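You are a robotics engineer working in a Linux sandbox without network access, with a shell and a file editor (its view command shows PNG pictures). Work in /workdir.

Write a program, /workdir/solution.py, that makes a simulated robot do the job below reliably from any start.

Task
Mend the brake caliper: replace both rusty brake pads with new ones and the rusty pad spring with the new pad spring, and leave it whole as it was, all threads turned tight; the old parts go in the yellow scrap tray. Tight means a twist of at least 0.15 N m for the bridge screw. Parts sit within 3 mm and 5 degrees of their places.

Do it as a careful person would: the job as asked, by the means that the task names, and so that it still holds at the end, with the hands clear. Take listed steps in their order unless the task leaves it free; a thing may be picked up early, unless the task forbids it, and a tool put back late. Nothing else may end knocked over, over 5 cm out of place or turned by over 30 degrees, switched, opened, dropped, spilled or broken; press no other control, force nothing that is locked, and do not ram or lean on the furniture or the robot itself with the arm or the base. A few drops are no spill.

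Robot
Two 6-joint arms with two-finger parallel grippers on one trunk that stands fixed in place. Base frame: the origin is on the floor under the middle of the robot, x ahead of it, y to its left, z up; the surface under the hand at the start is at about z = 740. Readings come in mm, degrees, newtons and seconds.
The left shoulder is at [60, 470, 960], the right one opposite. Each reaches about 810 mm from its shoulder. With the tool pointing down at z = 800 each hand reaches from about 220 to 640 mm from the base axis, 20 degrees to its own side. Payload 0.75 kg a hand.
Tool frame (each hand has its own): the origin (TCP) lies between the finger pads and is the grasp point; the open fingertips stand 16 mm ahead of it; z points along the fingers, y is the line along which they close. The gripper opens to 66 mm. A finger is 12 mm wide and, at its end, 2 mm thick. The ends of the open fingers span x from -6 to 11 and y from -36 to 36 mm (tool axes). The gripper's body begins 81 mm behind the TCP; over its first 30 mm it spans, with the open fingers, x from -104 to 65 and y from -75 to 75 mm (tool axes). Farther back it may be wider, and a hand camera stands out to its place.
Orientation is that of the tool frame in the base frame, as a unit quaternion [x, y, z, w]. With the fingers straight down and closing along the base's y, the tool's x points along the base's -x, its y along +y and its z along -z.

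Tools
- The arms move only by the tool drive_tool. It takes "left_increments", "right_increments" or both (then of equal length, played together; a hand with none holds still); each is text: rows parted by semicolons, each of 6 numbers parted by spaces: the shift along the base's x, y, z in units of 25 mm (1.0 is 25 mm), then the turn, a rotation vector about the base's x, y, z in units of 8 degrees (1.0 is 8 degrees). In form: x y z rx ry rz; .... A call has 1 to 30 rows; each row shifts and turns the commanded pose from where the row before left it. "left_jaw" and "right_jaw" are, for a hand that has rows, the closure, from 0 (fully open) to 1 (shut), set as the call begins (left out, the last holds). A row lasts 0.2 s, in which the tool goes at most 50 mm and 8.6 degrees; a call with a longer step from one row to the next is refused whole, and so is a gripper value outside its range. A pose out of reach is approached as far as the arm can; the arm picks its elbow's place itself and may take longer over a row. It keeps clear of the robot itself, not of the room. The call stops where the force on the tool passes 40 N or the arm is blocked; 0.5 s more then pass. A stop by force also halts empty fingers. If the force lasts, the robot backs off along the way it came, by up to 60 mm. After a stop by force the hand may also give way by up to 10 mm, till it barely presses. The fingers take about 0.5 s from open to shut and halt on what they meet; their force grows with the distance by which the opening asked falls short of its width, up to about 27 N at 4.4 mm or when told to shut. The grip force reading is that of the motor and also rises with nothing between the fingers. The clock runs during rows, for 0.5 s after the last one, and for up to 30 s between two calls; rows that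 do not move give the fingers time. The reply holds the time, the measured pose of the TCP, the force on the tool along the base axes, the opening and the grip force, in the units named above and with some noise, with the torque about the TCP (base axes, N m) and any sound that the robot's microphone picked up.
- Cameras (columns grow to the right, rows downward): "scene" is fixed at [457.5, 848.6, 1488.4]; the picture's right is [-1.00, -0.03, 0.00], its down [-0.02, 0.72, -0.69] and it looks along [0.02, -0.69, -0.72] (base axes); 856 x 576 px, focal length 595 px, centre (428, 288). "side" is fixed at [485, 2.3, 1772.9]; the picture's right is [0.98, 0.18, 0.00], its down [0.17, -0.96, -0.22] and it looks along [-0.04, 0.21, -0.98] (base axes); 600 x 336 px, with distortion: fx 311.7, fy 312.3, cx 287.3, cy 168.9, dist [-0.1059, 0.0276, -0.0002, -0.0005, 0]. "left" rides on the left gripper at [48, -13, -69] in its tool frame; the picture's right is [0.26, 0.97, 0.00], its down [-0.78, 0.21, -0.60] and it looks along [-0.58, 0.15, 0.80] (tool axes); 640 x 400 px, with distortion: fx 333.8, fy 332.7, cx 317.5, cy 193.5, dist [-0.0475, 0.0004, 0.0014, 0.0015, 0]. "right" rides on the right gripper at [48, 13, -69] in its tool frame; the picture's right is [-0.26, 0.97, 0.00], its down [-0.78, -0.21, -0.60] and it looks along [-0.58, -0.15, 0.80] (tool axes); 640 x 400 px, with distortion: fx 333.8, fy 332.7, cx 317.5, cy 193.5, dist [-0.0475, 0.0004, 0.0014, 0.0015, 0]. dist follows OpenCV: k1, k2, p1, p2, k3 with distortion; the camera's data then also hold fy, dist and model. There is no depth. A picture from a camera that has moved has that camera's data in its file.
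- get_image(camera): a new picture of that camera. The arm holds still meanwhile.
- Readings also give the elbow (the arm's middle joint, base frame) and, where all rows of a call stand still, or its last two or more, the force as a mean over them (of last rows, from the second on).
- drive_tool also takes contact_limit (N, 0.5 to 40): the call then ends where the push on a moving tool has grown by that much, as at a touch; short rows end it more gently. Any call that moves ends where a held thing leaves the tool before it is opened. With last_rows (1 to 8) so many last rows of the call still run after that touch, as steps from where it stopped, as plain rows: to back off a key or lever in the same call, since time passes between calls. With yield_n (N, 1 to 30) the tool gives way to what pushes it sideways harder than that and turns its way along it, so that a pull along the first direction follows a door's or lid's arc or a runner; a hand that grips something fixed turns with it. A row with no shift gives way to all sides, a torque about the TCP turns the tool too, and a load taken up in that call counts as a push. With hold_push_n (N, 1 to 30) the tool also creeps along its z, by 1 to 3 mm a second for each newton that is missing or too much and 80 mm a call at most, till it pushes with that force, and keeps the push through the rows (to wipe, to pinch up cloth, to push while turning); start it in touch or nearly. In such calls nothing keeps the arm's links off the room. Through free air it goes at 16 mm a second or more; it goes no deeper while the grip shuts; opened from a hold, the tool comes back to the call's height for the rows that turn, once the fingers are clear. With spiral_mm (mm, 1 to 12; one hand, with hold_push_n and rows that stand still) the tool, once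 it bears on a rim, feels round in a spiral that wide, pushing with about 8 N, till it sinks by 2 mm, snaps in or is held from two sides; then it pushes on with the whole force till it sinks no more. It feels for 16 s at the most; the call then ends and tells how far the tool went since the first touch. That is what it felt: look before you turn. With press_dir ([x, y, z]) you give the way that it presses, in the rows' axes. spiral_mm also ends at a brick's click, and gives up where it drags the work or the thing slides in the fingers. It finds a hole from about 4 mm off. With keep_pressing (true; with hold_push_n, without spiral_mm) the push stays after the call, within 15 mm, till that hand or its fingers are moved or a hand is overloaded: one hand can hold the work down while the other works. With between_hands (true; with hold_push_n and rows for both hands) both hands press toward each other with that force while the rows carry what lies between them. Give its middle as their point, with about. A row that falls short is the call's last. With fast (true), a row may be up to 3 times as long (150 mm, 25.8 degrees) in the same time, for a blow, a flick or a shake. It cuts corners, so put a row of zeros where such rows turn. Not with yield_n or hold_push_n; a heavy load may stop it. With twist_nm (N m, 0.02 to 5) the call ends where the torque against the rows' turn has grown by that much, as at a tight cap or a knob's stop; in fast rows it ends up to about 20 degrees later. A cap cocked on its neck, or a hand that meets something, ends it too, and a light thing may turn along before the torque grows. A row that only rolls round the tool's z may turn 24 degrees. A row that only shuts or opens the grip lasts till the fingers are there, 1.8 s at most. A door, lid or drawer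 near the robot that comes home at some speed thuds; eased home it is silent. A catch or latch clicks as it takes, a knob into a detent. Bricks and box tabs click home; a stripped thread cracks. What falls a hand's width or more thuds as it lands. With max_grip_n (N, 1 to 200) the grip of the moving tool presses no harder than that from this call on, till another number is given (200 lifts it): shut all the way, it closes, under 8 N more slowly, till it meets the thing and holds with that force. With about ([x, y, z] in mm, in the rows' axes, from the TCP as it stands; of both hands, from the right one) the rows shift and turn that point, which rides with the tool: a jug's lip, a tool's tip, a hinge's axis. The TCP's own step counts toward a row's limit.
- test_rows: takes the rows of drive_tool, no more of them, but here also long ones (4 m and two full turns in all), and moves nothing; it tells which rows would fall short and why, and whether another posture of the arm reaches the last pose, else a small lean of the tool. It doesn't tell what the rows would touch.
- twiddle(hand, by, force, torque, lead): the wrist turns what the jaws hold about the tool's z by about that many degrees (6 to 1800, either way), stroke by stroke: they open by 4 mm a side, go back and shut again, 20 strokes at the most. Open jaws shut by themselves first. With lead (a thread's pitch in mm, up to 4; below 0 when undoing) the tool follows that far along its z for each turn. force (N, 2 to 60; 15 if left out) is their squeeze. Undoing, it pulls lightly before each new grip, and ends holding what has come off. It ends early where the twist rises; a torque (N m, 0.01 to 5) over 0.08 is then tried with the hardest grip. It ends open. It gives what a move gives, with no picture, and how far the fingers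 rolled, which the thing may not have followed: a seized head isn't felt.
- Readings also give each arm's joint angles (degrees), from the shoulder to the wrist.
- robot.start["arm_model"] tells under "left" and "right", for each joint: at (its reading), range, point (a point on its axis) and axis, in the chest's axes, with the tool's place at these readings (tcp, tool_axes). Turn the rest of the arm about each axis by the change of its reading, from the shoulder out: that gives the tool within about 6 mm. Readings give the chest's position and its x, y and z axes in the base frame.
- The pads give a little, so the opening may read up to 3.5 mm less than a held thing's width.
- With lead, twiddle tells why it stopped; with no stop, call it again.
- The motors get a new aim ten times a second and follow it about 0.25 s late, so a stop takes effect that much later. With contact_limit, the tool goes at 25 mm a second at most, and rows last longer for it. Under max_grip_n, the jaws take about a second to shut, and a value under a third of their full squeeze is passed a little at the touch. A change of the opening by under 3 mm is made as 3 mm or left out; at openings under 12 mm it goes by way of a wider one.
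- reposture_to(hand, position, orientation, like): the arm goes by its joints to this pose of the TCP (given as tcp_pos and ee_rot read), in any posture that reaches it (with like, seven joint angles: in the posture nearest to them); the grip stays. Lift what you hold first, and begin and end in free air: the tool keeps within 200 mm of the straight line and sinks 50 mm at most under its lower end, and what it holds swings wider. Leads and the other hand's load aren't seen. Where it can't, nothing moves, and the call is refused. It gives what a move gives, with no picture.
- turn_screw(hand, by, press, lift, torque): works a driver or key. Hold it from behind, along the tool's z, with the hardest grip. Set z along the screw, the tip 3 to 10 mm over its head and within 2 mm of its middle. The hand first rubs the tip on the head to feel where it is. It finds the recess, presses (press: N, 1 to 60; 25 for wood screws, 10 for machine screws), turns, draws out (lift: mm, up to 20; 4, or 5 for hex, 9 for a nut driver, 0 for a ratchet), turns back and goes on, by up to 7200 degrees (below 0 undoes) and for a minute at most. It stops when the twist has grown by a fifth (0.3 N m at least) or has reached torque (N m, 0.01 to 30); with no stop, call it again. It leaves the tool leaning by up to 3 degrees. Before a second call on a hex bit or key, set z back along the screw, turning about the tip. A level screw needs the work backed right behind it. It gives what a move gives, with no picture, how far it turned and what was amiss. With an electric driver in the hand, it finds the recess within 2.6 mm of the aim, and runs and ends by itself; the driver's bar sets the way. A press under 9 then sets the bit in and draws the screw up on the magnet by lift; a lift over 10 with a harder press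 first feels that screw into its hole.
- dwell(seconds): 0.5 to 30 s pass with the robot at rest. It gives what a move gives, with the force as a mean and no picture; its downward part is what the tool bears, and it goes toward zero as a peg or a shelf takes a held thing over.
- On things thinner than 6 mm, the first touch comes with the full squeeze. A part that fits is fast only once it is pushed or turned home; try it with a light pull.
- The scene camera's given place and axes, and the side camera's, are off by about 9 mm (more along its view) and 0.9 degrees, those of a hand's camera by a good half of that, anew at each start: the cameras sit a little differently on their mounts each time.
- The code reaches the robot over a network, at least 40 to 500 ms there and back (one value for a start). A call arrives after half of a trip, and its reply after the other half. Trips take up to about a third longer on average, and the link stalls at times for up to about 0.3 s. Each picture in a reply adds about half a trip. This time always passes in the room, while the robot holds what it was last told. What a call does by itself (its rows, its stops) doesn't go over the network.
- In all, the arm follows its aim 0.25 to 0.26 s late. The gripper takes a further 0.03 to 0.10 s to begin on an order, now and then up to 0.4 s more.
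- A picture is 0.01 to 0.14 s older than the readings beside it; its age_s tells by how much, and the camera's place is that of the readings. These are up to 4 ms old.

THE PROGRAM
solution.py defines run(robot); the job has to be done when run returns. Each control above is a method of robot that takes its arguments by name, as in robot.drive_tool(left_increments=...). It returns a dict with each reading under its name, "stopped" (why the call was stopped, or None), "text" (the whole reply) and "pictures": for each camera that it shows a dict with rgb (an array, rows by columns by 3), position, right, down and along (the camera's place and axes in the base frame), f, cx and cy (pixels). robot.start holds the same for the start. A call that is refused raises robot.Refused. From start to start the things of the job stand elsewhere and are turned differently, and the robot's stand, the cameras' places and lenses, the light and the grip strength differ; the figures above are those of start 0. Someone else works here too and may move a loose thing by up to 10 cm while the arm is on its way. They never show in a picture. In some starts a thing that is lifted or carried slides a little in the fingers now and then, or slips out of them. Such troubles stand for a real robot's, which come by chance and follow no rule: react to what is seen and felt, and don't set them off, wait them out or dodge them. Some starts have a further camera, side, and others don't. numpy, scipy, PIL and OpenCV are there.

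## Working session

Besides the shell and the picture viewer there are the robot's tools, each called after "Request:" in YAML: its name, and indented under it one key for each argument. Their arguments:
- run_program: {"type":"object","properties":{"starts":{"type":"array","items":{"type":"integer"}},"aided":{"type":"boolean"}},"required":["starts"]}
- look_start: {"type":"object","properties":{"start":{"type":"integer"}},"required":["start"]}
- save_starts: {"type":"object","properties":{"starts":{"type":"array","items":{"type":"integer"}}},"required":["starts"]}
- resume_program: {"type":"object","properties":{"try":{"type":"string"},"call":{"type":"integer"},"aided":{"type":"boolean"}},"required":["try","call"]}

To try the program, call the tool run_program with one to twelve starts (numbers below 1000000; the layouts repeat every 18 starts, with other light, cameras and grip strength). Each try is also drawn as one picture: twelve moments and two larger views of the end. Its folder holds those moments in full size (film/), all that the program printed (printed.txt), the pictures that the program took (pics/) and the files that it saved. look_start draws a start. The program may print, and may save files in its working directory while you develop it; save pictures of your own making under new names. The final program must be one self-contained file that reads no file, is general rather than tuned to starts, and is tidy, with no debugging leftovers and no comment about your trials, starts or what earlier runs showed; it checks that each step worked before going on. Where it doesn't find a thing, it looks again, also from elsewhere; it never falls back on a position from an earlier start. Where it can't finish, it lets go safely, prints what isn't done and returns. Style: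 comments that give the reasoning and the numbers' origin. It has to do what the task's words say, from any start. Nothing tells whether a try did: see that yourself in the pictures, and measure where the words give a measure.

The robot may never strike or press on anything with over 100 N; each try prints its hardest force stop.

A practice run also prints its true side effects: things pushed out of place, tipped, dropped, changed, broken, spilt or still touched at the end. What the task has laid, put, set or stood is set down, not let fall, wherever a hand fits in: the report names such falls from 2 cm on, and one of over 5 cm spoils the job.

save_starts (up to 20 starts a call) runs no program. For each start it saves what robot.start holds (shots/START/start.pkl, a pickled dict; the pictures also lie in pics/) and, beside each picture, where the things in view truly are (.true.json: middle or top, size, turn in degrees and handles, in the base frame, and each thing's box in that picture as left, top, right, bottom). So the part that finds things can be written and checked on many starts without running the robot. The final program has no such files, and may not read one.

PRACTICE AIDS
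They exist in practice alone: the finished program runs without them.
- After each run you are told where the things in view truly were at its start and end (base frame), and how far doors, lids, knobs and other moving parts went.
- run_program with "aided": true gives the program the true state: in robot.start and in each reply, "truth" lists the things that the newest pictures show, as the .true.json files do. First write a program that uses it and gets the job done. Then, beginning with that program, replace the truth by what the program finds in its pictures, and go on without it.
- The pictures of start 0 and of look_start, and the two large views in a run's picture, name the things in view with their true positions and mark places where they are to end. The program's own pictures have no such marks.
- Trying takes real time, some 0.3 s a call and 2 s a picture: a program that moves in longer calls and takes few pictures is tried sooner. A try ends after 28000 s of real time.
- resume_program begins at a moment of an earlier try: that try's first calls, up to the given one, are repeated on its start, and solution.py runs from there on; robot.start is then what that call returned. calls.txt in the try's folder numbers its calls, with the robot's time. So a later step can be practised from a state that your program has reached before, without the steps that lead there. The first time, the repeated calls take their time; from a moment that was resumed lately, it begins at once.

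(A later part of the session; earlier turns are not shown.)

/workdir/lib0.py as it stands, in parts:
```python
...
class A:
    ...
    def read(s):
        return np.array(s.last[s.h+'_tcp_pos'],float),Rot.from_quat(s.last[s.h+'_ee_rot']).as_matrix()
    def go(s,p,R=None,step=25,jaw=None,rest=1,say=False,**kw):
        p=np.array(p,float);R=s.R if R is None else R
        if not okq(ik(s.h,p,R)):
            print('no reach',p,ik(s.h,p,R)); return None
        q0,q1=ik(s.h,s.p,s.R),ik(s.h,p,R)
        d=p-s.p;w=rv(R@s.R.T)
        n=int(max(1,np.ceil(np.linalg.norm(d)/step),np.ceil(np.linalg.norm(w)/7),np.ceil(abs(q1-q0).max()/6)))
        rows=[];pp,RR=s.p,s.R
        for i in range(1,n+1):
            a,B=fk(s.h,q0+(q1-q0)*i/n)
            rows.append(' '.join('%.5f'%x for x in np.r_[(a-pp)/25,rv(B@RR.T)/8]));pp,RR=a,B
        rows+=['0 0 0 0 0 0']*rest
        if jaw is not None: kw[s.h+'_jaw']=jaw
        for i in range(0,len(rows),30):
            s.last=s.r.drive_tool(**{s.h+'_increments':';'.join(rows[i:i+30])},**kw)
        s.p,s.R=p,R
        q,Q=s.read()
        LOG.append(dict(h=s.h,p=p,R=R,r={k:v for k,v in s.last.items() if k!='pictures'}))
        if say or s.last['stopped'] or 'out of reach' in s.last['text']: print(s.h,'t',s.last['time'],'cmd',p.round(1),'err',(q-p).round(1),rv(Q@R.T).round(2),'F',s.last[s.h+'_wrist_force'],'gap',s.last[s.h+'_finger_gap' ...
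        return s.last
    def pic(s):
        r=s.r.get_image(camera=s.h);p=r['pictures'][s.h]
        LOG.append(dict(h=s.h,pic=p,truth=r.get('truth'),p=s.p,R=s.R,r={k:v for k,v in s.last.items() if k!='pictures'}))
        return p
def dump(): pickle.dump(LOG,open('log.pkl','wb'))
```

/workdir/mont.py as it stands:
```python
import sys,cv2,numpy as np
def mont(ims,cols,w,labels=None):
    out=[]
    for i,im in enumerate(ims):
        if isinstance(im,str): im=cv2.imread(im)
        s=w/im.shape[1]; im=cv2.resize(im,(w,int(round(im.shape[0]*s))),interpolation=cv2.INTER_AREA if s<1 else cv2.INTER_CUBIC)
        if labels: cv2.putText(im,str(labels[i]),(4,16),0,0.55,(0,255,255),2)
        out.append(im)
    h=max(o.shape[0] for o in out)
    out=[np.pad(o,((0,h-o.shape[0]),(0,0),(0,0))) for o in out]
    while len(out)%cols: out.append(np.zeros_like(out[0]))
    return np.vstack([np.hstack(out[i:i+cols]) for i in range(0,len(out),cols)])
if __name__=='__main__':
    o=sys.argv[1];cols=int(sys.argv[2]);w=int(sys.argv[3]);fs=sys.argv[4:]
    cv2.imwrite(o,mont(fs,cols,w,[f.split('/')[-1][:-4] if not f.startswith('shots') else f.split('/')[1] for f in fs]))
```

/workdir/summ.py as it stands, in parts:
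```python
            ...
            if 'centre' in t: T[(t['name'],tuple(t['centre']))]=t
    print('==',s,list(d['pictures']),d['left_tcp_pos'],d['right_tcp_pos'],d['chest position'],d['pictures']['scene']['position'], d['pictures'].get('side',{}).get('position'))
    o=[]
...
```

View /workdir/v/a.png

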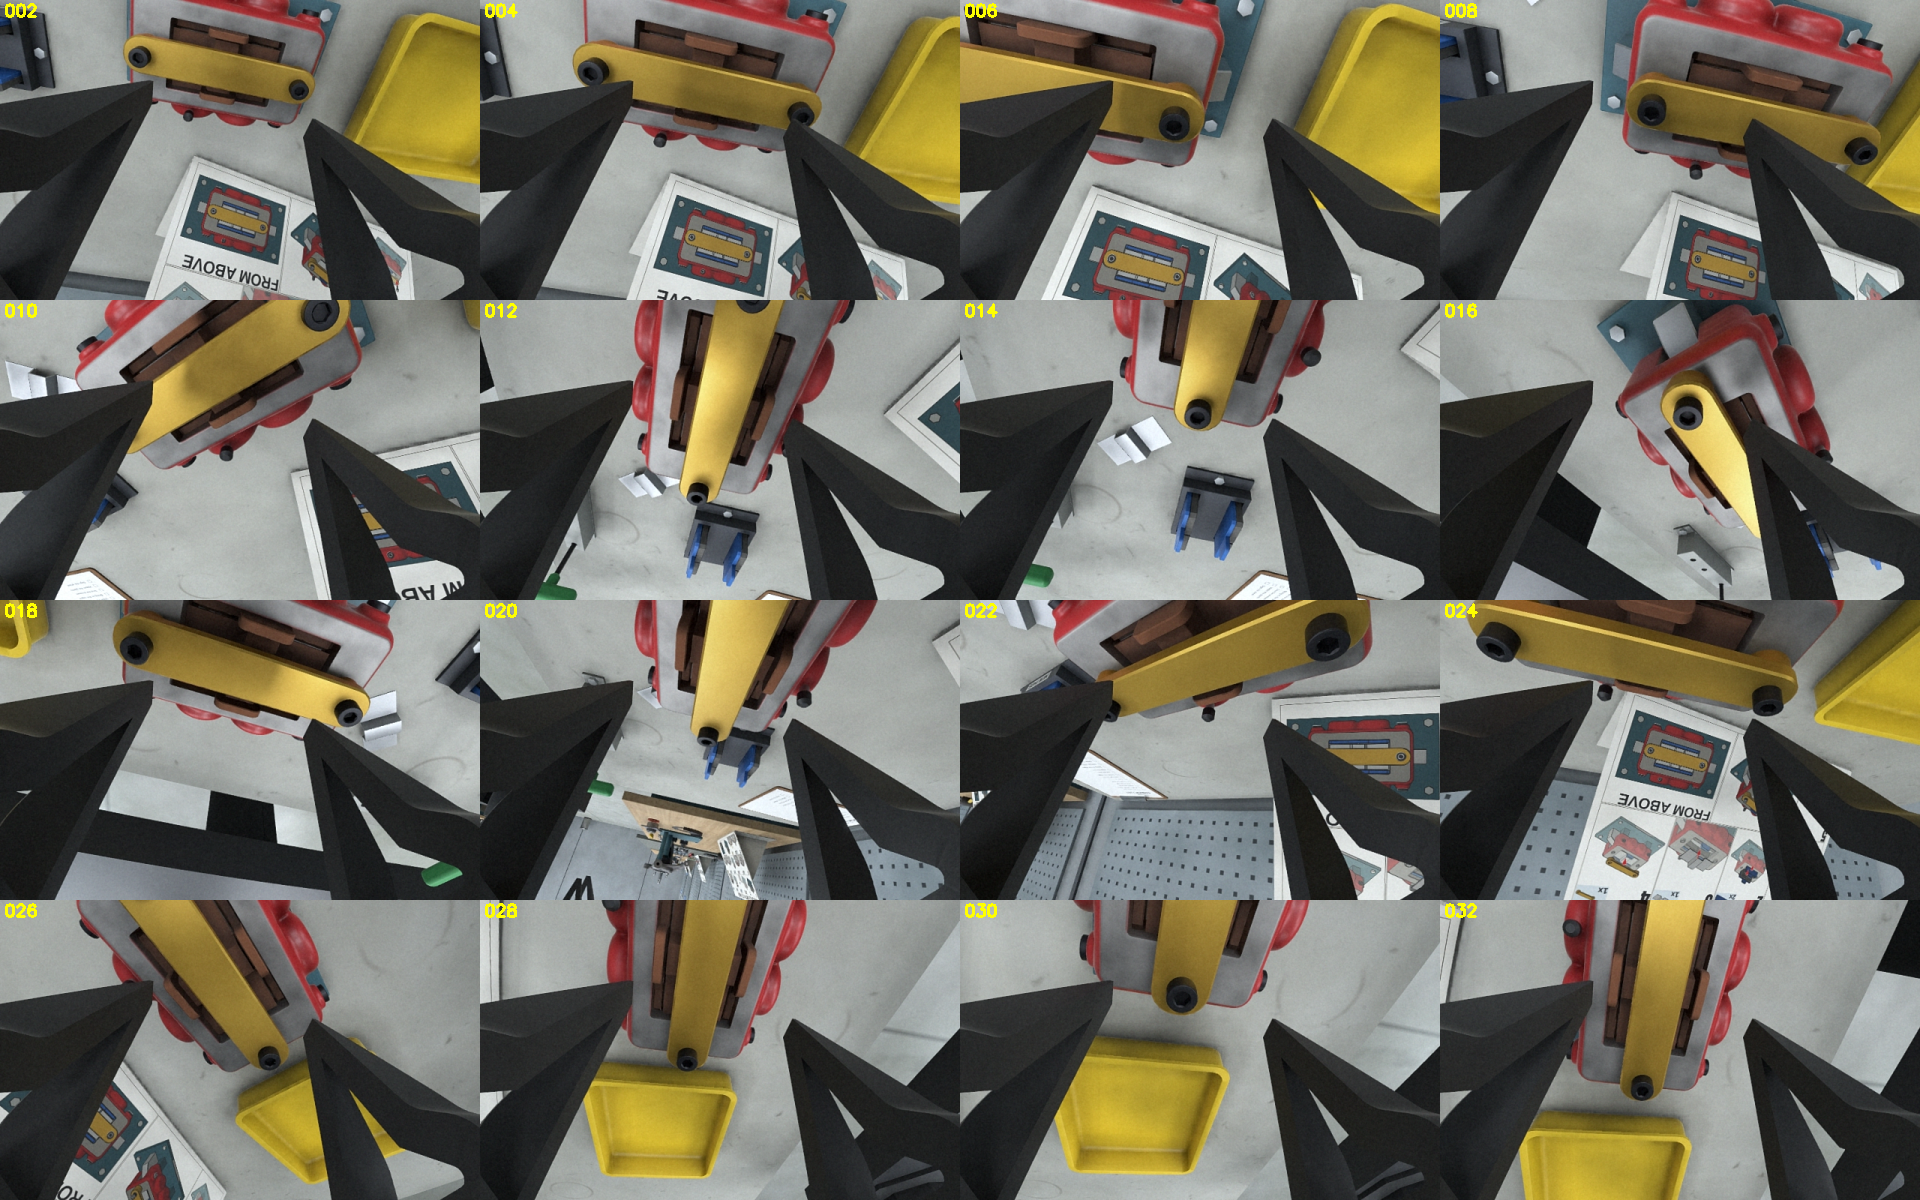

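```bash
cd /workdir; python3 -c "
import cv2,numpy as np
from mont import mont
def c(n,x,y,w=300,h=220): return cv2.imread(f'd3/{n:03d}.png')[y:y+h,x:x+w]
ims=[c(147,170,0),c(149,170,0),c(151,170,0),c(153,170,0),c(155,170,0),c(157,170,0),c(159,170,60),c(163,170,0),c(165,170,0),c(167,170,0),c(171,170,0),c(186,170,30)]
cv2.imwrite('v/a.png',mont(ims,4,480,[147,149,151,153,155,157,159,163,165,167,171,186]))
"
```

```text
(no output)
```

View /workdir/v/a.png

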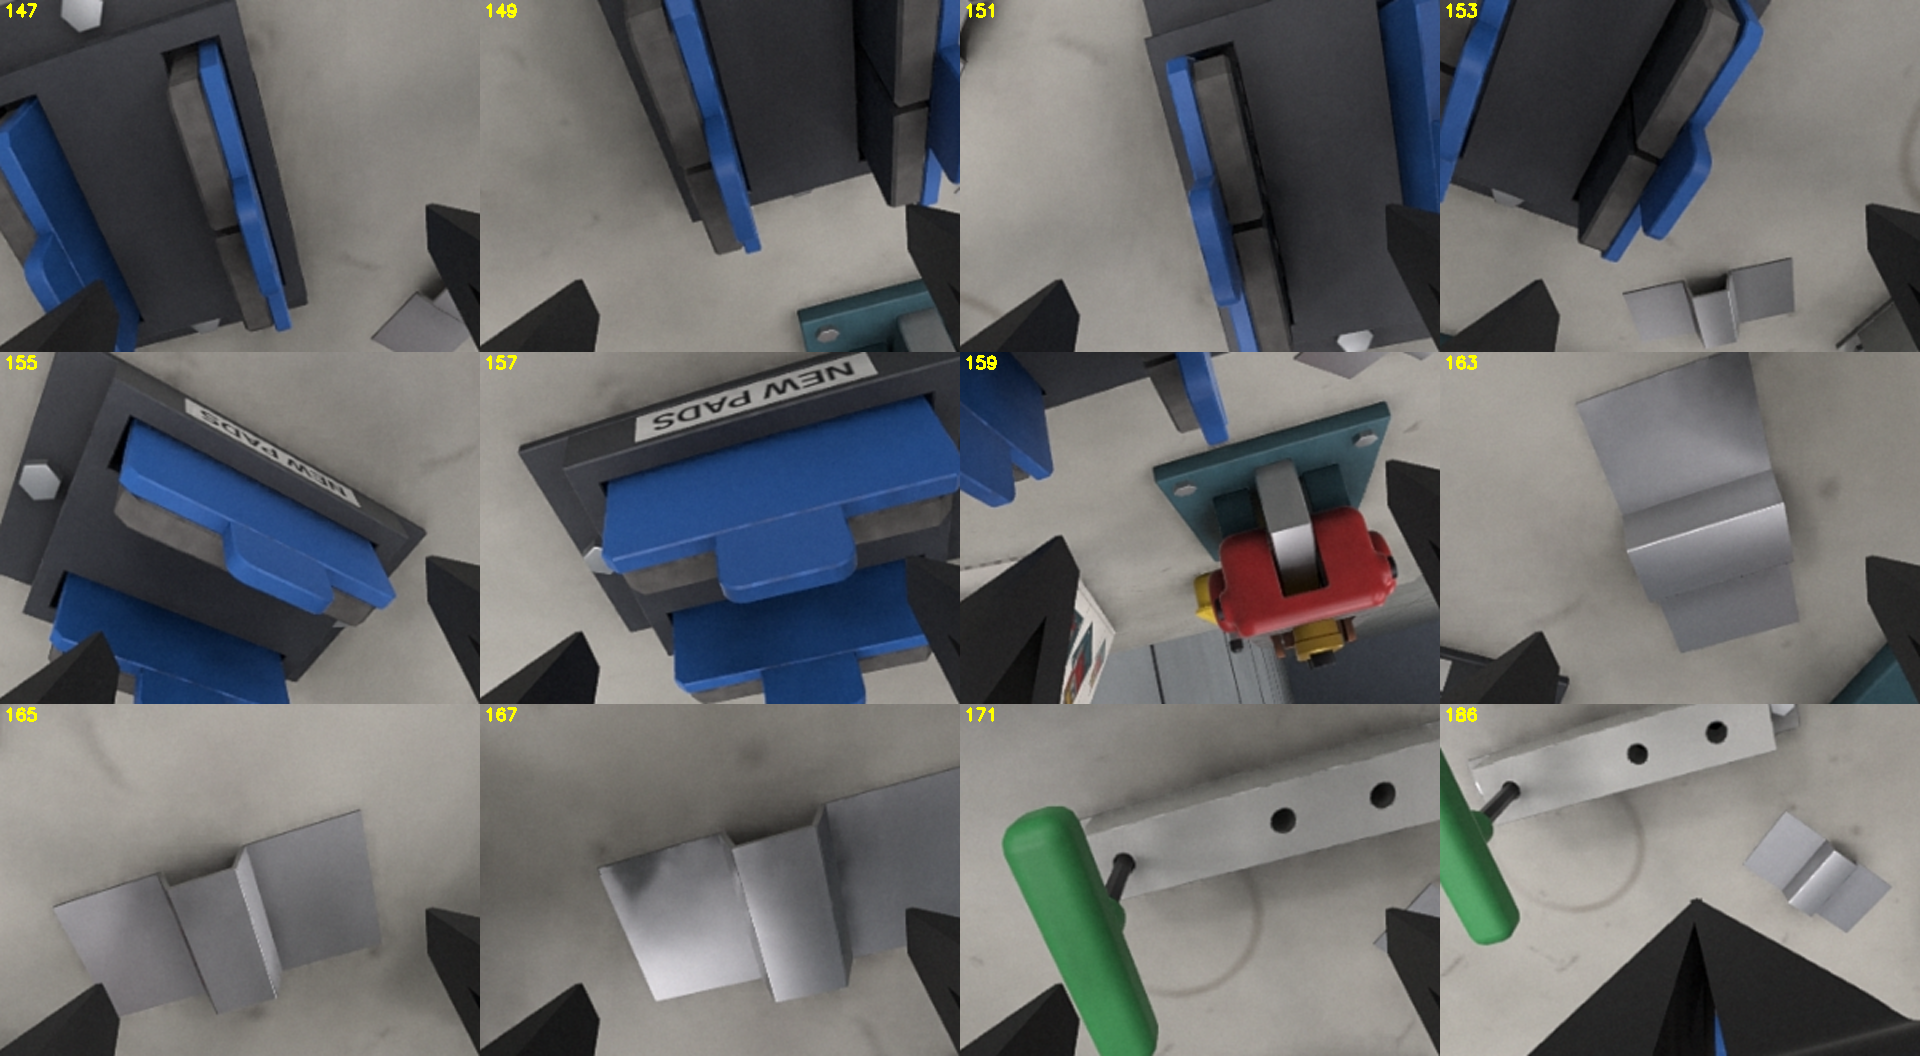

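View /workdir/v/a.png

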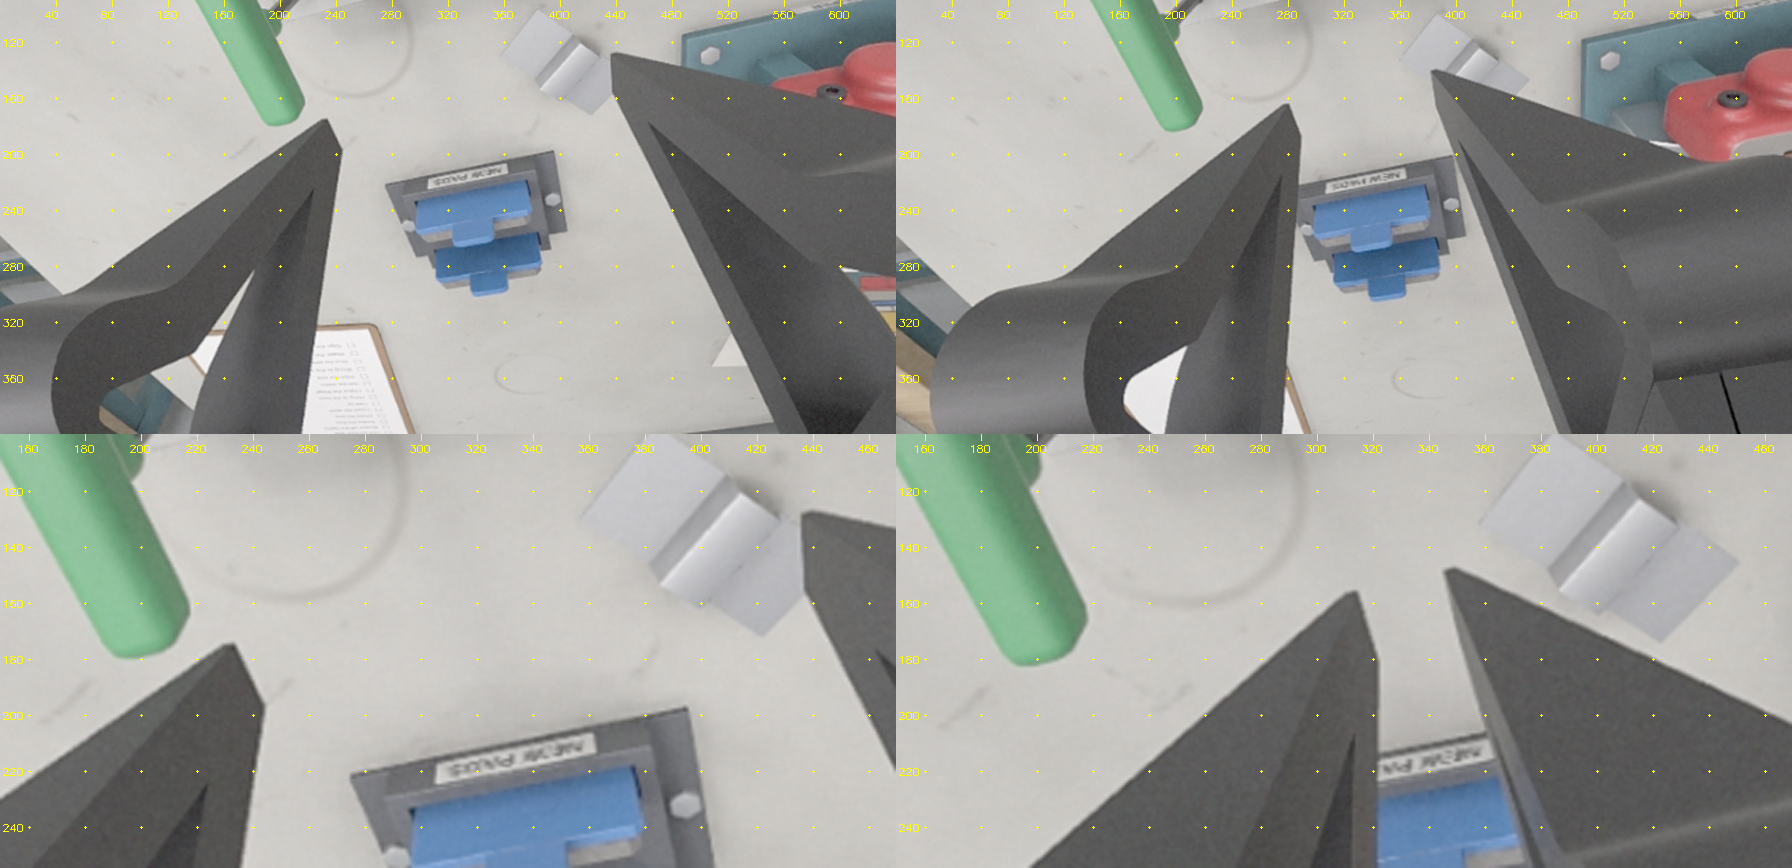

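```bash
mkdir -p /workdir/src; cd /workdir; cat > src/a_geom.py <<'E'
import cv2
import numpy as np
from scipy.spatial import ConvexHull
from scipy.spatial.transform import Rotation

norm = np.linalg.norm
EX, EY, EZ = np.eye(3)


# ---------------------------------------------------------------------------------------------
# Poses. A pose is a 4 x 4 matrix in mm. A small change of a pose is six numbers: a shift in mm
# and a rotation vector in degrees, both along the base axes, turning about a named point.
# ---------------------------------------------------------------------------------------------

def turn(vector):
    return Rotation.from_rotvec(vector, degrees=True).as_matrix()


def turn_of(matrix):
    return Rotation.from_matrix(matrix).as_rotvec(degrees=True)


def rot_x(angle):
    c, s = np.cos(np.radians(angle)), np.sin(np.radians(angle))
    return np.array([[1., 0, 0], [0, c, -s], [0, s, c]])


def rot_y(angle):
    c, s = np.cos(np.radians(angle)), np.sin(np.radians(angle))
    return np.array([[c, 0, s], [0, 1., 0], [-s, 0, c]])


def rot_z(angle):
    c, s = np.cos(np.radians(angle)), np.sin(np.radians(angle))
    return np.array([[c, -s, 0], [s, c, 0], [0, 0, 1.]])


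def pose(position=(0, 0, 0), rotation=np.eye(3)):
    result = np.eye(4)
    result[:3, :3], result[:3, 3] = rotation, position
    return result


def inv(a):
    return pose(-a[:3, :3].T @ a[:3, 3], a[:3, :3].T)


def carry(a, points):
    return np.asarray(points, float) @ a[:3, :3].T + a[:3, 3]


def shifted(a, shift):
    return pose(a[:3, 3] + shift, a[:3, :3])


def raised(a, height):
    return shifted(a, EZ * height)


def motion(change, about):
    """The pose that applies a change of six numbers about the given point."""
    rotation = turn(change[3:])
    return pose(about + change[:3] - rotation @ about, rotation)


def change_between(a, b, about=None):
    """The six numbers that take pose a to pose b, about a's origin unless a point is given."""
    about = a[:3, 3] if about is None else about
    step = b @ inv(a)
    return np.r_[carry(step, about) - about, turn_of(step[:3, :3])]


def unit(vector):
    return vector / norm(vector, axis=-1, keepdims=True)


def angle_between(a, b):
    return np.degrees(np.arccos(np.clip(unit(a) @ unit(b), -1, 1)))


def yaw_of(a):
    return np.degrees(np.arctan2(a[1, 0], a[0, 0]))


def wrapped(angle, period=360):
    return (angle + period / 2) % period - period / 2


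def spread(mm, degrees):
    """Covariance of a change, from standard deviations (one number, or one for each axis)."""
    return np.diag(np.r_[np.ones(3) * mm, np.ones(3) * degrees] ** 2)


def lever(offset):
    """Maps a change about one point to the same change about a point lying `offset` from it."""
    result = np.eye(6)
    result[:3, 3:] = np.radians(np.cross(offset, np.eye(3)))
    return result

E
cat > src/b_shape.py <<'E'

# ---------------------------------------------------------------------------------------------
# Shapes. Every thing is a few convex solids, each of one paint.
# ---------------------------------------------------------------------------------------------

GREY, DARK, YELLOW, RED, RUST, BLUE, TEAL, GREEN = range(8)


class Solid:
    """A convex hull. `trust` weighs its outline in a fit; at 0 it only hides what lies behind."""

    def __init__(self, points, paint, trust=1.0):
        self.points, self.paint, self.trust = np.asarray(points, float), paint, trust
        hull = ConvexHull(self.points)
        _, first, face = np.unique(hull.equations.round(3) + 0.0, axis=0, return_index=True,
                                   return_inverse=True)
        self.planes, face = hull.equations[first], face.ravel()
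        self.edges = [(*sorted(set(hull.simplices[i]) & set(hull.simplices[j])), face[i], face[j])
                      for i, near in enumerate(hull.neighbors) for j in near
                      if i < j and face[i] != face[j]]


class Shape:
    """Solids that move as one, with points every 1.5 mm along their edges."""

    def __init__(self, solids):
        self.solids = solids
        self.planes = np.vstack([s.planes for s in solids])
        self.starts = np.cumsum([0] + [len(s.planes) for s in solids[:-1]])
        self.paints = np.array([s.paint for s in solids])
        self.corners = np.vstack([s.points for s in solids])
        rows = []
        for solid, start in zip(solids, self.starts):
            for a, b, face, other in solid.edges if solid.trust else []:
                a, b = solid.points[a], solid.points[b]
                count = int(np.ceil(norm(b - a) / 1.5))
                rows += [np.r_[a + (b - a) * (k + .5) / count, (b - a) / count, start + face,
                               start + other, solid.paint, solid.trust] for k in range(count)]
        rows = np.array(rows).reshape(-1, 10)
        self.spots, self.steps, self.trust = rows[:, :3], rows[:, 3:6], rows[:, 9]
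        self.faces, self.spot_paint = rows[:, 6:8].astype(int), rows[:, 8].astype(int)

    def hit(self, origin, rays):
        """How far along each ray (in its own lengths) the shape begins, and the paint there."""
        slope = (rays @ self.planes[:, :3].T).astype(np.float32)
        slope[slope == 0] = 1e-9
        reach = -(self.planes[:, :3] @ origin + self.planes[:, 3]).astype(np.float32) / slope
        enter = np.maximum.reduceat(np.where(slope < 0, reach, -np.inf), self.starts, axis=1)
        leave = np.minimum.reduceat(np.where(slope > 0, reach, np.inf), self.starts, axis=1)
        enter[(enter >= leave) | (leave <= 0)] = np.inf
        return enter.min(1), self.paints[enter.argmin(1)]

    def clearance(self, points):
        """A lower bound on each point's distance from the shape; below 0 inside it."""
        depth = points @ self.planes[:, :3].T + self.planes[:, 3]
        return np.maximum.reduceat(depth, self.starts, axis=1).min(1)


def box(xs, ys, zs):
    return np.array([[x, y, z] for x in xs for y in ys for z in zs], float)


def slab(half_x, half_y, radius, zs, middle=(0, 0), count=5):
    """Corner points of an upright prism over a rectangle with rounded corners."""
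    arc = np.radians(np.linspace(0, 90, count))
    quarter = np.c_[half_x - radius + radius * np.cos(arc), half_y - radius + radius * np.sin(arc)]
    ring = np.vstack([quarter * (a, b) for a in (1, -1) for b in (1, -1)])
    return np.array([[x + middle[0], y + middle[1], z]
                     for x, y in np.unique(ring.round(6), axis=0) for z in zs])


def disc(radius, zs, middle=(0, 0), count=6):
    return slab(radius, radius, radius, zs, middle, count)

E
cat > src/d_see.py <<'E'

# ---------------------------------------------------------------------------------------------
# Pictures, and fitting shapes to them.
# ---------------------------------------------------------------------------------------------

def colour_features(rgb):
    """Log brightness, red-green and blue-yellow, all relative to the picture's light greys."""
    some = rgb[::4, ::4].reshape(-1, 3) + 8
    light = some.mean(1)
    grey = (np.ptp(np.log(some), axis=1) < .33) & (light > .62 * np.percentile(light, 95))
    white = np.median(some[grey], axis=0) if grey.sum() > 100 else np.full(3, 170.)
    red, green, blue = np.moveaxis(np.log(rgb / white.astype(np.float32) + .06), 2, 0)
    return np.dstack([(red + green + blue) / 3, red - green, blue - (red + green) / 2])


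class Picture:
    def __init__(self, data):
        self.rgb = np.asarray(data["rgb"], np.float32)
        self.size = np.array(self.rgb.shape[1::-1])
        axes = np.array([data["right"], data["down"], data["along"]], float).T
        self.given = pose(data["position"], Rotation.from_matrix(axes).as_matrix())
        self.focal = np.array([data["f"], data.get("fy", data["f"])], float)
        self.centre = np.array([data["cx"], data["cy"]], float)
        self.dist = np.array(data.get("dist", np.zeros(5)), float)
        self.features = colour_features(cv2.GaussianBlur(self.rgb, (0, 0), .7))
        odds = np.zeros((len(set(row[0] for row in PAINTS)), *self.rgb.shape[:2]), np.float32)
        for paint, mean, deviation in PAINTS:
            miss = (((self.features - np.float32(mean)) / np.float32(deviation)) ** 2).sum(2)
            odds[paint] += (1 + miss / 6) ** -4.5 / np.prod(deviation)
        self.paint = odds / odds.sum(0)

    def _bend(self, flat):
        k1, k2, p1, p2, k3 = self.dist
        x, y = flat[..., 0], flat[..., 1]
        r2 = np.minimum(x * x + y * y, 2.2)
        gain = 1 + r2 * (k1 + r2 * (k2 + r2 * k3))
        return np.stack([x * gain + 2 * p1 * x * y + p2 * (r2 + 2 * x * x),
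                         y * gain + 2 * p2 * x * y + p1 * (r2 + 2 * y * y)], -1)

    def pixels(self, points):
        """Where points given in the camera's own axes show."""
        flat = points[..., :2] / np.maximum(points[..., 2:], 5.)
        return self._bend(np.clip(flat, -4, 4)) * self.focal + self.centre

    def rays(self, pixels):
        """Sight lines through pixels, in the camera's own axes and of depth 1."""
        aim = (np.asarray(pixels, float) - self.centre) / self.focal
        flat = aim.copy()
        for _ in range(5):
            flat += aim - self._bend(flat)
        return np.concatenate([flat, np.ones_like(flat[..., :1])], -1)

    def shows(self, pixels, margin=3):
        return ((pixels >= margin) & (pixels <= self.size - 1 - margin)).all(-1)


def sample(image, pixels):
    pixels = pixels.astype(np.float32)
    return cv2.remap(image, pixels[..., 0], pixels[..., 1], cv2.INTER_LINEAR,
                     borderMode=cv2.BORDER_REPLICATE)


def first_hit(camera, rays, things):
    """Depth and paint of the nearest thing along sight lines; the bench counts as grey."""
    depth, paint = np.full(len(rays), np.inf), np.full(len(rays), GREY)
    for shape, place in things:
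        local = inv(place) @ camera
        reach, colour = shape.hit(local[:3, 3], rays @ local[:3, :3].T)
        paint = np.where(reach < depth, colour, paint)
        depth = np.minimum(depth, reach)
    return depth, paint


class Outline:
    """The points where some things' silhouettes should part two paints in a picture."""

    def __init__(self, picture, camera, things, others=(), margin=3, most=420, side=2.5):
        parts = []
        for shape, place in things:
            facing = shape.planes @ np.r_[carry(inv(place), camera[:3, 3]), 1] > 0
            rim = facing[shape.faces[:, 0]] != facing[shape.faces[:, 1]]
            outward = shape.planes[shape.faces[rim], :3].sum(1)
            parts.append((carry(place, shape.spots[rim]), shape.steps[rim] @ place[:3, :3].T,
                          outward @ place[:3, :3].T, shape.spot_paint[rim], shape.trust[rim]))
        points, steps, outward, paint, trust = (np.concatenate(x) for x in zip(*parts))
        view = inv(camera)
        local = carry(view, points)
        pixels = picture.pixels(local)
        along = picture.pixels(carry(view, points + .1 * steps)) - pixels
        length = 10 * norm(along, axis=1) * picture.shows(pixels, margin) * (local[:, 2] > 15)
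        # One point for about every 3 px of outline, so that near and far edges count alike.
        marks = np.cumsum(length) // max(3., length.sum() / (2 * most))
        keep = np.flatnonzero(np.diff(marks, prepend=0) > 0)
        points, outward, paint, trust, local, pixels, along = (
            x[keep] for x in (points, outward, paint, trust, local, pixels, along))
        normals = unit(along[:, ::-1] * (1, -1))
        out = picture.pixels(carry(view, points + .01 * outward)) - pixels
        normals *= np.where((out * normals).sum(1) < 0, -1, 1)[:, None]
        probes = np.vstack([pixels + k * normals for k in (-.5, -side, .7, side)])
        depth, seen = first_hit(camera, picture.rays(probes), [*things, *others])
        depth, seen = depth.reshape(4, -1), seen.reshape(4, -1)
        keep = ((depth[0] > local[:, 2] - 2.5) & (seen[0] == paint) & (seen[1] == paint)
                & (seen[2] == seen[3]) & (seen[3] != paint))
        self.points, self.pixels, self.normals = points[keep], pixels[keep], normals[keep]
        self.inner, self.outer, self.trust = paint[keep], seen[3][keep], trust[keep]
        self.picture, self.view = picture, view

    def only(self, keep):
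        for name in ("points", "pixels", "normals", "inner", "outer", "trust"):
            setattr(self, name, getattr(self, name)[keep])
        return self

    def slopes(self, about):
        """Pixels of travel of each point for each of the six numbers of a change."""
        moved = [carry(self.view @ motion(.01 * change, about), self.points) for change in np.eye(6)]
        return np.moveaxis(self.picture.pixels(np.array(moved)) - self.pixels, 0, 2) * 100

    def edges(self, reach):
        """Along each normal: offsets of colour steps, and how well each suits the two paints."""
        offsets = np.arange(-reach - 3, reach + 3.1, .5)
        line = self.pixels[:, None] + offsets[:, None] * self.normals[:, None]
        along = self.normals[:, None, ::-1] * (1, -1)
        colours = sum(sample(self.picture.rgb, line + k * along) for k in (-1, 0, 1)) / 3
        lead = np.zeros(line.shape[:2])
        for paint in set(self.inner) | set(self.outer):
            sign = 1. * (self.inner == paint) - .5 * (self.outer == paint)
            lead += sign[:, None] * sample(self.picture.paint[paint], line)
        count = len(offsets) - 12
        suits = sum(lead[:, k:k + count] - lead[:, 12 - k:12 - k + count] for k in (0, 1, 2, 3)) / 4
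        slope = sum(colours[:, 6 + k:6 + k + count] - colours[:, 6 - k:6 - k + count] for k in (1, 2))
        slope = norm(slope, axis=2)
        before, here, after = slope[:, :-2], slope[:, 1:-1], slope[:, 2:]
        peak = (here > before) & (here >= after) & self.picture.shows(line[:, 7:-7], 2)
        fine = .25 * (before - after) / np.minimum(before - 2 * here + after, -1e-6)
        worth = np.clip(suits[:, 1:-1], 0, 1) * (here / slope.max(1, keepdims=True).clip(12)) ** .5
        return offsets[7:-7] + np.clip(fine, -.25, .25), peak * worth


class Fit:
    """A fitted motion of the things (base frame), its covariance and how much outline agreed."""

    def __init__(self, step, covariance=None, count=0, share=0.):
        self.step, self.covariance, self.count, self.share = step, covariance, count, share

    def good(self, count=40, share=.6):
        return self.count >= count and self.share >= share


def rough_search(picture, camera, things, others, covariance, about, rng):
    """A change within the covariance under which the outline parts the right paints best."""
    line = Outline(picture, camera, things, margin=-70, most=200, side=4)
    if len(line.points) < 10:
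        return np.zeros(6)
    width, height = picture.size
    grid = np.stack(np.meshgrid(np.arange(2, width, 4), np.arange(2, height, 4)), -1)
    free = np.isinf(first_hit(camera, picture.rays(grid.reshape(-1, 2)), others)[0])
    free = np.pad(free.reshape(grid.shape[:2]), 1)
    slopes, root = line.slopes(about), np.linalg.cholesky(covariance)
    mean, scatter = np.zeros(6), 1.3 * np.eye(6)
    for blur, tries in ((4, 3000), (3, 1000), (2.5, 600), (2, 600), (1.5, 400), (1.5, 400)):
        paints = np.array([cv2.GaussianBlur(p, (0, 0), blur) for p in picture.paint])
        draws = mean + rng.standard_normal((tries, 6)) @ scatter.T
        pixels = line.pixels + np.tensordot(draws @ root.T, slopes, (1, 2))
        score, valid = 0, True
        for sign in (-1, 1):
            at = pixels + sign * (blur + 1) * line.normals
            x, y = np.rint(at[..., 0]).astype(int), np.rint(at[..., 1]).astype(int)
            valid &= free[(y // 4 + 1).clip(0, free.shape[0] - 1), (x // 4 + 1).clip(0, free.shape[1] - 1)]
            x, y = x.clip(0, width - 1), y.clip(0, height - 1)
            score = score - sign * (paints[line.inner, y, x] - .5 * paints[line.outer, y, x])
        score = (score * valid).sum(1) - .4 * (draws ** 2).sum(1)
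        best = draws[np.argsort(-score)[:25]]
        mean = best[:10].mean(0)
        scatter = np.linalg.cholesky(np.cov(best.T) + .1 * scatter @ scatter.T)
    return root @ best[0]


def fit(picture, camera, things, others, covariance, about, search=False, edges=Outline.edges):
    """Moves `things` as one, within the covariance (about a point), onto their outline."""
    stiffness, change = np.linalg.inv(covariance), np.zeros(6)
    if search:
        change = rough_search(picture, camera, things, others, covariance, about,
                              np.random.default_rng(int(search)))
    for reach, widths in ((12, (6, 5, 4, 3, 2.5)), (6, (3, 2.2, 1.6, 1.2)), (4, (1.2, .9, .7, .7))):
        step = motion(change, about)
        line = Outline(picture, camera, [(shape, step @ place) for shape, place in things], others)
        if len(line.points) < 8:
            return Fit(np.eye(4))
        offsets, worth = edges(line, reach)
        slopes = (line.normals[:, :, None] * line.slopes(about + change[:3])).sum(1)
        more = np.zeros(6)
        for width in widths:
            miss = offsets - (slopes @ more)[:, None]
            odds = worth * np.exp(-.5 * (miss / width) ** 2)
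            total = odds.sum(1)
            aim = (odds * offsets).sum(1) / (total + 1e-9)
            # Neighbouring points share their errors: about eight of them count as one.
            weight = line.trust * total / (total + .12) / (8 * (.7 * width) ** 2)
            known = stiffness + slopes.T @ (weight[:, None] * slopes)
            more = np.linalg.solve(known, slopes.T @ (weight * aim) - stiffness @ change)
        change = change + more
    agreed = ((abs(offsets - (slopes @ more)[:, None]) < 1.2) & (worth > .2)).any(1)
    return Fit(motion(change, about), np.linalg.inv(known), int(agreed.sum()),
               float(np.average(agreed, weights=line.trust)))

E
cat > dev.py <<'E'
import glob,pickle,json,os,sys,time
import numpy as np
np.set_printoptions(precision=2,suppress=True,linewidth=200)
def load(names=None):
    g={}
    for f in sorted(glob.glob('/workdir/src/*.py')):
        if names is None or os.path.basename(f)[0] in names: exec(compile(open(f).read(),f,'exec'),g)
    return g
globals().update({k:v for k,v in load().items() if not k.startswith('__')})
from mont import mont
from zoom import zoom
def overlay(pic,cam,things,others=(),s=2,crop=None,gamma=.8,edges=None):
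    im=(255*(pic.rgb[...,::-1]/255.)**gamma).astype(np.uint8)
    im=cv2.resize(im,None,fx=s,fy=s,interpolation=cv2.INTER_CUBIC)
    l=Outline(pic,cam,things,others,most=1000)
    if len(l.points):
        o,w=(edges or Outline.edges)(l,4); ok=((abs(o)<1.2)&(w>.2)).any(1)
        for p,k in zip(l.pixels,ok): cv2.circle(im,tuple(np.int32(((p+.5)*s-.5)*16)),14,(0,255,0) if k else (255,0,255),-1,cv2.LINE_AA,4)
    if crop: x,y,w,h=[int(c*s) for c in crop]; im=im[y:y+h,x:x+w]
    return im
def tool_of(r,h): return pose(r[h+'_tcp_pos'],Rotation.from_quat(r[h+'_ee_rot']).as_matrix())
E
cat > src/c_parts.py <<'E'
PAINTS=[(GREY,(-.1,0,0),(.3,.04,.07)),(DARK,(-1.3,0,0),(.35,.06,.08)),(YELLOW,(-.45,.17,-1.1),(.35,.08,.35)),(RED,(-.8,1.0,-.5),(.3,.3,.2)),
(RUST,(-1.,.35,-.4),(.35,.1,.14)),(BLUE,(-.6,-.55,.85),(.35,.2,.25)),(TEAL,(-.85,-.45,.35),(.3,.13,.1)),(GREEN,(-.6,-.7,-.2),(.3,.2,.12))]
E
python3 -c "
from dev import *
L=pickle.load(open('runs/003_start0/log.pkl','rb'))
M={'left':[],'right':[]}
for s in range(18):
    d=pickle.load(open(f'shots/{s}/start.pkl','rb'))
    for h in M: M[h].append(inv(tool_of(d,h))@Picture(d['pictures'][h]).given)
for h in M: print(h,np.mean(M[h],0).round(4).tolist(),np.std(M[h],0).max(),turn_of(np.mean(M[h],0)[:3,:3]))
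t=time.time();p=Picture(L[188]['pic']);print(time.time()-t)
C=np.mean(M['right'],0)
for y,pts in ((-33,[(233.5,174.5),(244.5,196.5),(216,400),(75,290),(222,226)]),(33,[(436,128),(437.5,155.5),(577,400),(465,178)])):
    r=p.rays(np.array(pts))@C[:3,:3].T; print(C[:3,3]+r*((y-C[1,3])/r[:,1:2]))
ims=[]
cols=np.array([[200,200,200],[0,0,0],[0,255,255],[0,0,255],[30,70,130],[255,60,0],[120,120,0],[0,200,0]],float)
for i in (4,12,24,155,165,188):
    p=Picture(L[i]['pic']);ims.append(np.tensordot(p.paint,cols,(0,0)).astype(np.uint8))
cv2.imwrite('v/a.png',mont(ims,3,480))
"
```

```text
left [[0.2563, -0.7762, -0.576, 47.6124], [0.9666, 0.2058, 0.1528, -12.6824], [-0.0001, -0.596, 0.803, -68.8728], [0.0, 0.0, 0.0, 1.0]] 0.4214489427475286 [-31.12 -23.94  72.43]
right [[-0.2567, -0.776, -0.5762, 47.5855], [0.9665, -0.2056, -0.1536, 12.6745], [0.0007, -0.5963, 0.8028, -69.5916], [0.0, 0.0, 0.0, 1.0]] 0.7021700970091269 [-25.61 -33.38 100.83]
0.1134798526763916
[[ -7.62 -33.    29.4 ]
 [-17.88 -33.    29.49]
 [-29.51 -33.   -36.5 ]
 [ 17.75 -33.   -39.32]
 [-10.88 -33.     5.63]]
[[  2.7   33.    10.91]
 [ -6.11  33.    11.16]
 [ -4.88  33.   -52.66]
 [  1.2   33.   -10.61]]
```

View /workdir/v/a.png

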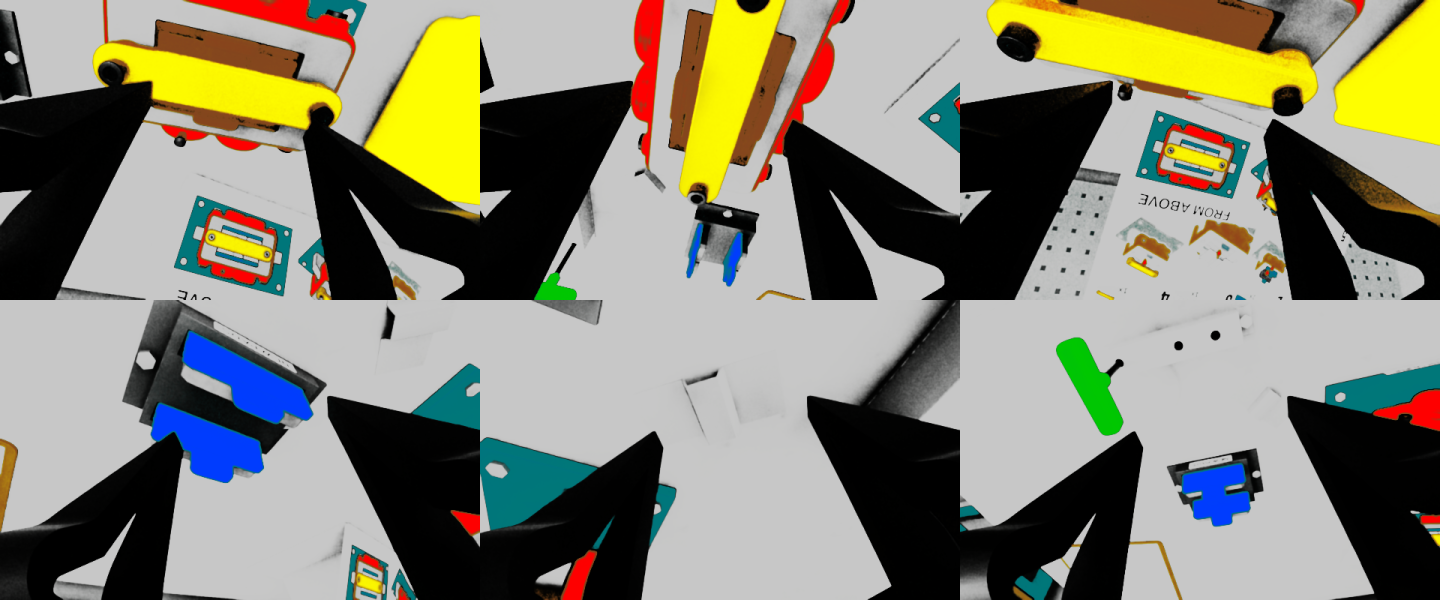

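```bash
cd /workdir; cat > meas.py <<'E'
from dev import *
def sdist(pts_cam,flat):
    q=pts_cam[:,:2]/np.maximum(pts_cam[:,2:],5)
    h=q[cv2.convexHull(q.astype(np.float32),returnPoints=False).ravel()]
    e=np.roll(h,-1,0)-h;k=norm(e,axis=1)>1e-7;h=h[k];e=e[k];n=unit(e[:,::-1]*(1,-1))
    if (n[0]@(h.mean(0)-h[0]))>0: n=-n
    return ((flat[:,None]-h)*n).sum(2).max(1)
def shape_of(m): return Shape([Solid(*x) for x in m])
def refine(fn,P,free,views,cams,prior,iters=(8,5,3,3,2),psig=3.,edges=None,verbose=True):
    """views: dict(pic,g,arg,others); cams: group->camera pose in model frame; prior: group->(pose,cov,about)"""
    P=dict(P);P0=dict(P);gs=list(cams);nf=len(free)
    for reach in iters:
        H=np.zeros((nf+6*len(gs),)*2);b=np.zeros(len(H));res=[]
        cache={}
        for v in views:
            key=repr(v['arg']);pic=v['pic'];cam=cams[v['g']]
            if key not in cache:
                m=fn(P,v['arg']);cache[key]=(m,shape_of(m),[fn({**P,k:P[k]+.02},v['arg']) for k in free])
            m,sh,ms=cache[key]
            l=Outline(pic,cam,[(sh,np.eye(4))],v['others'](cam) if 'others' in v else (),most=700)
            if len(l.points)<5: continue
            o,w=(edges or Outline.edges)(l,reach);w=w*np.exp(-.5*(o/reach)**2);j=w.argmax(1);i=np.arange(len(j));ok=w[i,j]>.2
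            flat=pic.rays(l.pixels+o[i,j][:,None]*l.normals)[ok,:2];f0=pic.rays(l.pixels)[ok,:2];inn=l.inner[ok]
            if ok.sum()<5: continue
            V=inv(cam)
            D=np.array([abs(sdist(carry(V,x[0]),f0))+(inn!=x[1])+(len(x)>2 and x[2]==0) for x in m]);own=D.argmin(0)
            def R(mm,c):
                r=np.zeros(len(own));V=inv(c)
                for s in set(own): r[own==s]=sdist(carry(V,mm[s][0]),flat[own==s])
                return r*pic.focal[0]
            r=R(m,cam);ab=prior[v['g']][2]
            J=np.array([(R(x,cam)-r)/.02 for x in ms]+[(R(m,motion(.01*e,ab)@cam)-r)/.01 for e in np.eye(6)]).T
            W=1/(1+(r/(.25*reach))**2)**2/(8*.3)*l.trust[ok];idx=np.r_[np.arange(nf),nf+6*gs.index(v['g'])+np.arange(6)]
            H[np.ix_(idx,idx)]+=J.T@(W[:,None]*J);b[idx]-=J.T@(W*r);res.append(r);v['res']=(ok.mean(),np.median(abs(r)),ok.sum())
        for k,g in enumerate(gs):
            s=slice(nf+6*k,nf+6*k+6);S=np.linalg.inv(prior[g][1]);H[s,s]+=S;b[s]-=S@change_between(prior[g][0],cams[g],prior[g][2])
        for k,n in enumerate(free): H[k,k]+=1/psig**2;b[k]-=(P[n]-P0[n])/psig**2
        C=np.linalg.inv(H);d=C@b
        for k,n in enumerate(free): P[n]+=d[k]
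        for k,g in enumerate(gs): cams[g]=motion(d[nf+6*k:nf+6*k+6],prior[g][2])@cams[g]
        if verbose: print('reach',reach,'n',sum(map(len,res)),'med',np.median(abs(np.concatenate(res))).round(3))
    if verbose: print(' '.join(f'{n}={P[n]:.2f}({C[k,k]**.5:.2f})' for k,n in enumerate(free)))
    return P
E
cat > m_finger.py <<'E'
from meas import *
def fn(P,gap):
    out=[]
    for s in(1,-1):
        g=gap/2+P['g0']
        pts=np.array([[P['xa'],g,P['zt']],[P['xb'],g,P['zt']],[P['xa'],g+P['t0'],P['zt']],[P['xb'],g+P['t0'],P['zt']],
          [P['xc'],g,-25],[P['xd'],g,-25],[P['xc'],g+P['t1'],-25],[P['xe'],g+P['t1'],-25]])
        out.append((pts*(1,s,1),DARK))
        out.append((np.array([[P['xc']-1,g+.3,-24],[P['xd']+1,g+.3,-24],[P['xc']-1,g+P['t1']+1,-22],[P['xe']+1,g+P['t1']+1,-22],[-10,g+.3,-80],[25,g+.3,-80],[-10,g+45,-80],[25,g+45,-80],[-10,g+40,-35],[22,g+40,-35]])*(1,s,1),DARK,0))
    return out
P=dict(xa=-5,xb=4,zt=16,t0=1.5,xc=-6,xd=12,xe=12,t1=18,g0=0)
views=[];cams={};prior={}
for s in range(18):
    d=pickle.load(open(f'shots/{s}/start.pkl','rb'))
    for h in('left','right'):
        p=Picture(d['pictures'][h]);c=inv(tool_of(d,h))@p.given
        views.append(dict(pic=p,g=(s,h),arg=66.));prior[s,h]=(c,spread(3.5,.45),c[:3,3])
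        f=fit(p,c,[(shape_of(fn(P,66)),np.eye(4))],[],spread(4,.5),c[:3,3],search=True)
        cams[s,h]=inv(f.step)@c
L=pickle.load(open('runs/003_start0/log.pkl','rb'))
for i in (132,134,136,138,178,180,182,184):
    e=L[i];views.append(dict(pic=Picture(e['pic']),g=(0,e['h']),arg=e['r'][e['h']+'_finger_gap']))
for rep in range(2): P=refine(fn,P,[k for k in P if k not in('zt',)],views,cams,prior,psig=5)
D=np.array([change_between(prior[g][0],cams[g]) for g in cams]);print(D.mean(0),D.std(0));print(D[:6])
print(np.array([v['res'] for v in views]).T)
ims=[overlay(v['pic'],cams[v['g']],[(shape_of(fn(P,v['arg'])),np.eye(4))],s=1.4,gamma=.5,crop=(0,80,640,320)) for v in (views[1],views[4],views[-3],views[-1])]
cv2.imwrite('v/a.png',mont(ims,2,896))
pickle.dump((P,cams),open('finger.pkl','wb'))
E
time python3 m_finger.py
```

```text
reach 8 n 4228 med 0.427
reach 5 n 4668 med 0.266
reach 3 n 4469 med 0.141
reach 3 n 4504 med 0.135
reach 2 n 4306 med 0.123
xa=-2.53(0.60) xb=7.57(0.59) t0=1.66(0.14) xc=-5.51(0.61) xd=11.43(4.74) xe=15.74(0.58) t1=19.41(0.40) g0=-0.11(0.08)
reach 8 n 5162 med 0.173
reach 5 n 4942 med 0.152
reach 3 n 4725 med 0.136
reach 3 n 4683 med 0.135
reach 2 n 4453 med 0.124
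xa=-2.62(0.59) xb=7.76(0.59) t0=1.52(0.16) xc=-5.85(0.61) xd=8.91(4.70) xe=16.00(0.58) t1=19.09(0.37) g0=-0.01(0.07)
[ 0.03  1.09 -1.89 -0.12 -0.02 -0.  ] [4.83 2.74 4.27 0.2  0.21 0.26]
[[ 4.52  1.68 -6.35 -0.19  0.04  0.21]
 [12.1  -2.3  -7.14  0.23  0.18 -0.2 ]
 [-2.24  6.93  4.43 -0.36  0.29  0.37]
 [-3.88  1.24  1.64  0.1  -0.32 -0.08]
 [ 0.78 -1.76 -6.14 -0.11  0.06  0.18]
 [ 5.45  2.3  -7.9   0.12 -0.23 -0.41]]
[[  0.85   0.89   0.65   0.79   0.71   0.86   0.71   0.83   0.76   0.78   0.74   0.84   0.6    0.8    0.8    0.81   0.83   0.75   0.76   0.83   0.65   0.82   0.75   0.83   0.87   0.83   0.73   0.84
    0.82   0.82   0.81   0.76   0.78   0.78   0.81   0.85   0.81   0.83   0.86   0.73   0.81   0.83   0.77   0.72]
 [  0.12   0.12   0.2    0.1    0.09   0.16   0.19   0.08   0.14   0.15   0.14   0.14   0.21   0.15   0.17   0.06   0.14   0.12   0.1    0.13   0.14   0.11   0.1    0.13   0.1    0.14   0.2    0.09
    0.07   0.1    0.12   0.11   0.12   0.15   0.17   0.11   0.1    0.08   0.2    0.18   0.09   0.07   0.15   0.17]
 [111.   116.    82.   103.    92.   111.    90.   108.    99.   101.    96.   108.    76.   104.   104.   105.   108.    97.    99.   108.    84.   107.    98.   108.   112.   108.    95.   109.
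  107.   107.   105.    99.   101.   102.   105.   110.   105.    98.   101.    85.   105.   104.    95.    85.  ]]
real	0m16.420s
user	0m22.467s
sys	0m1.342s
```

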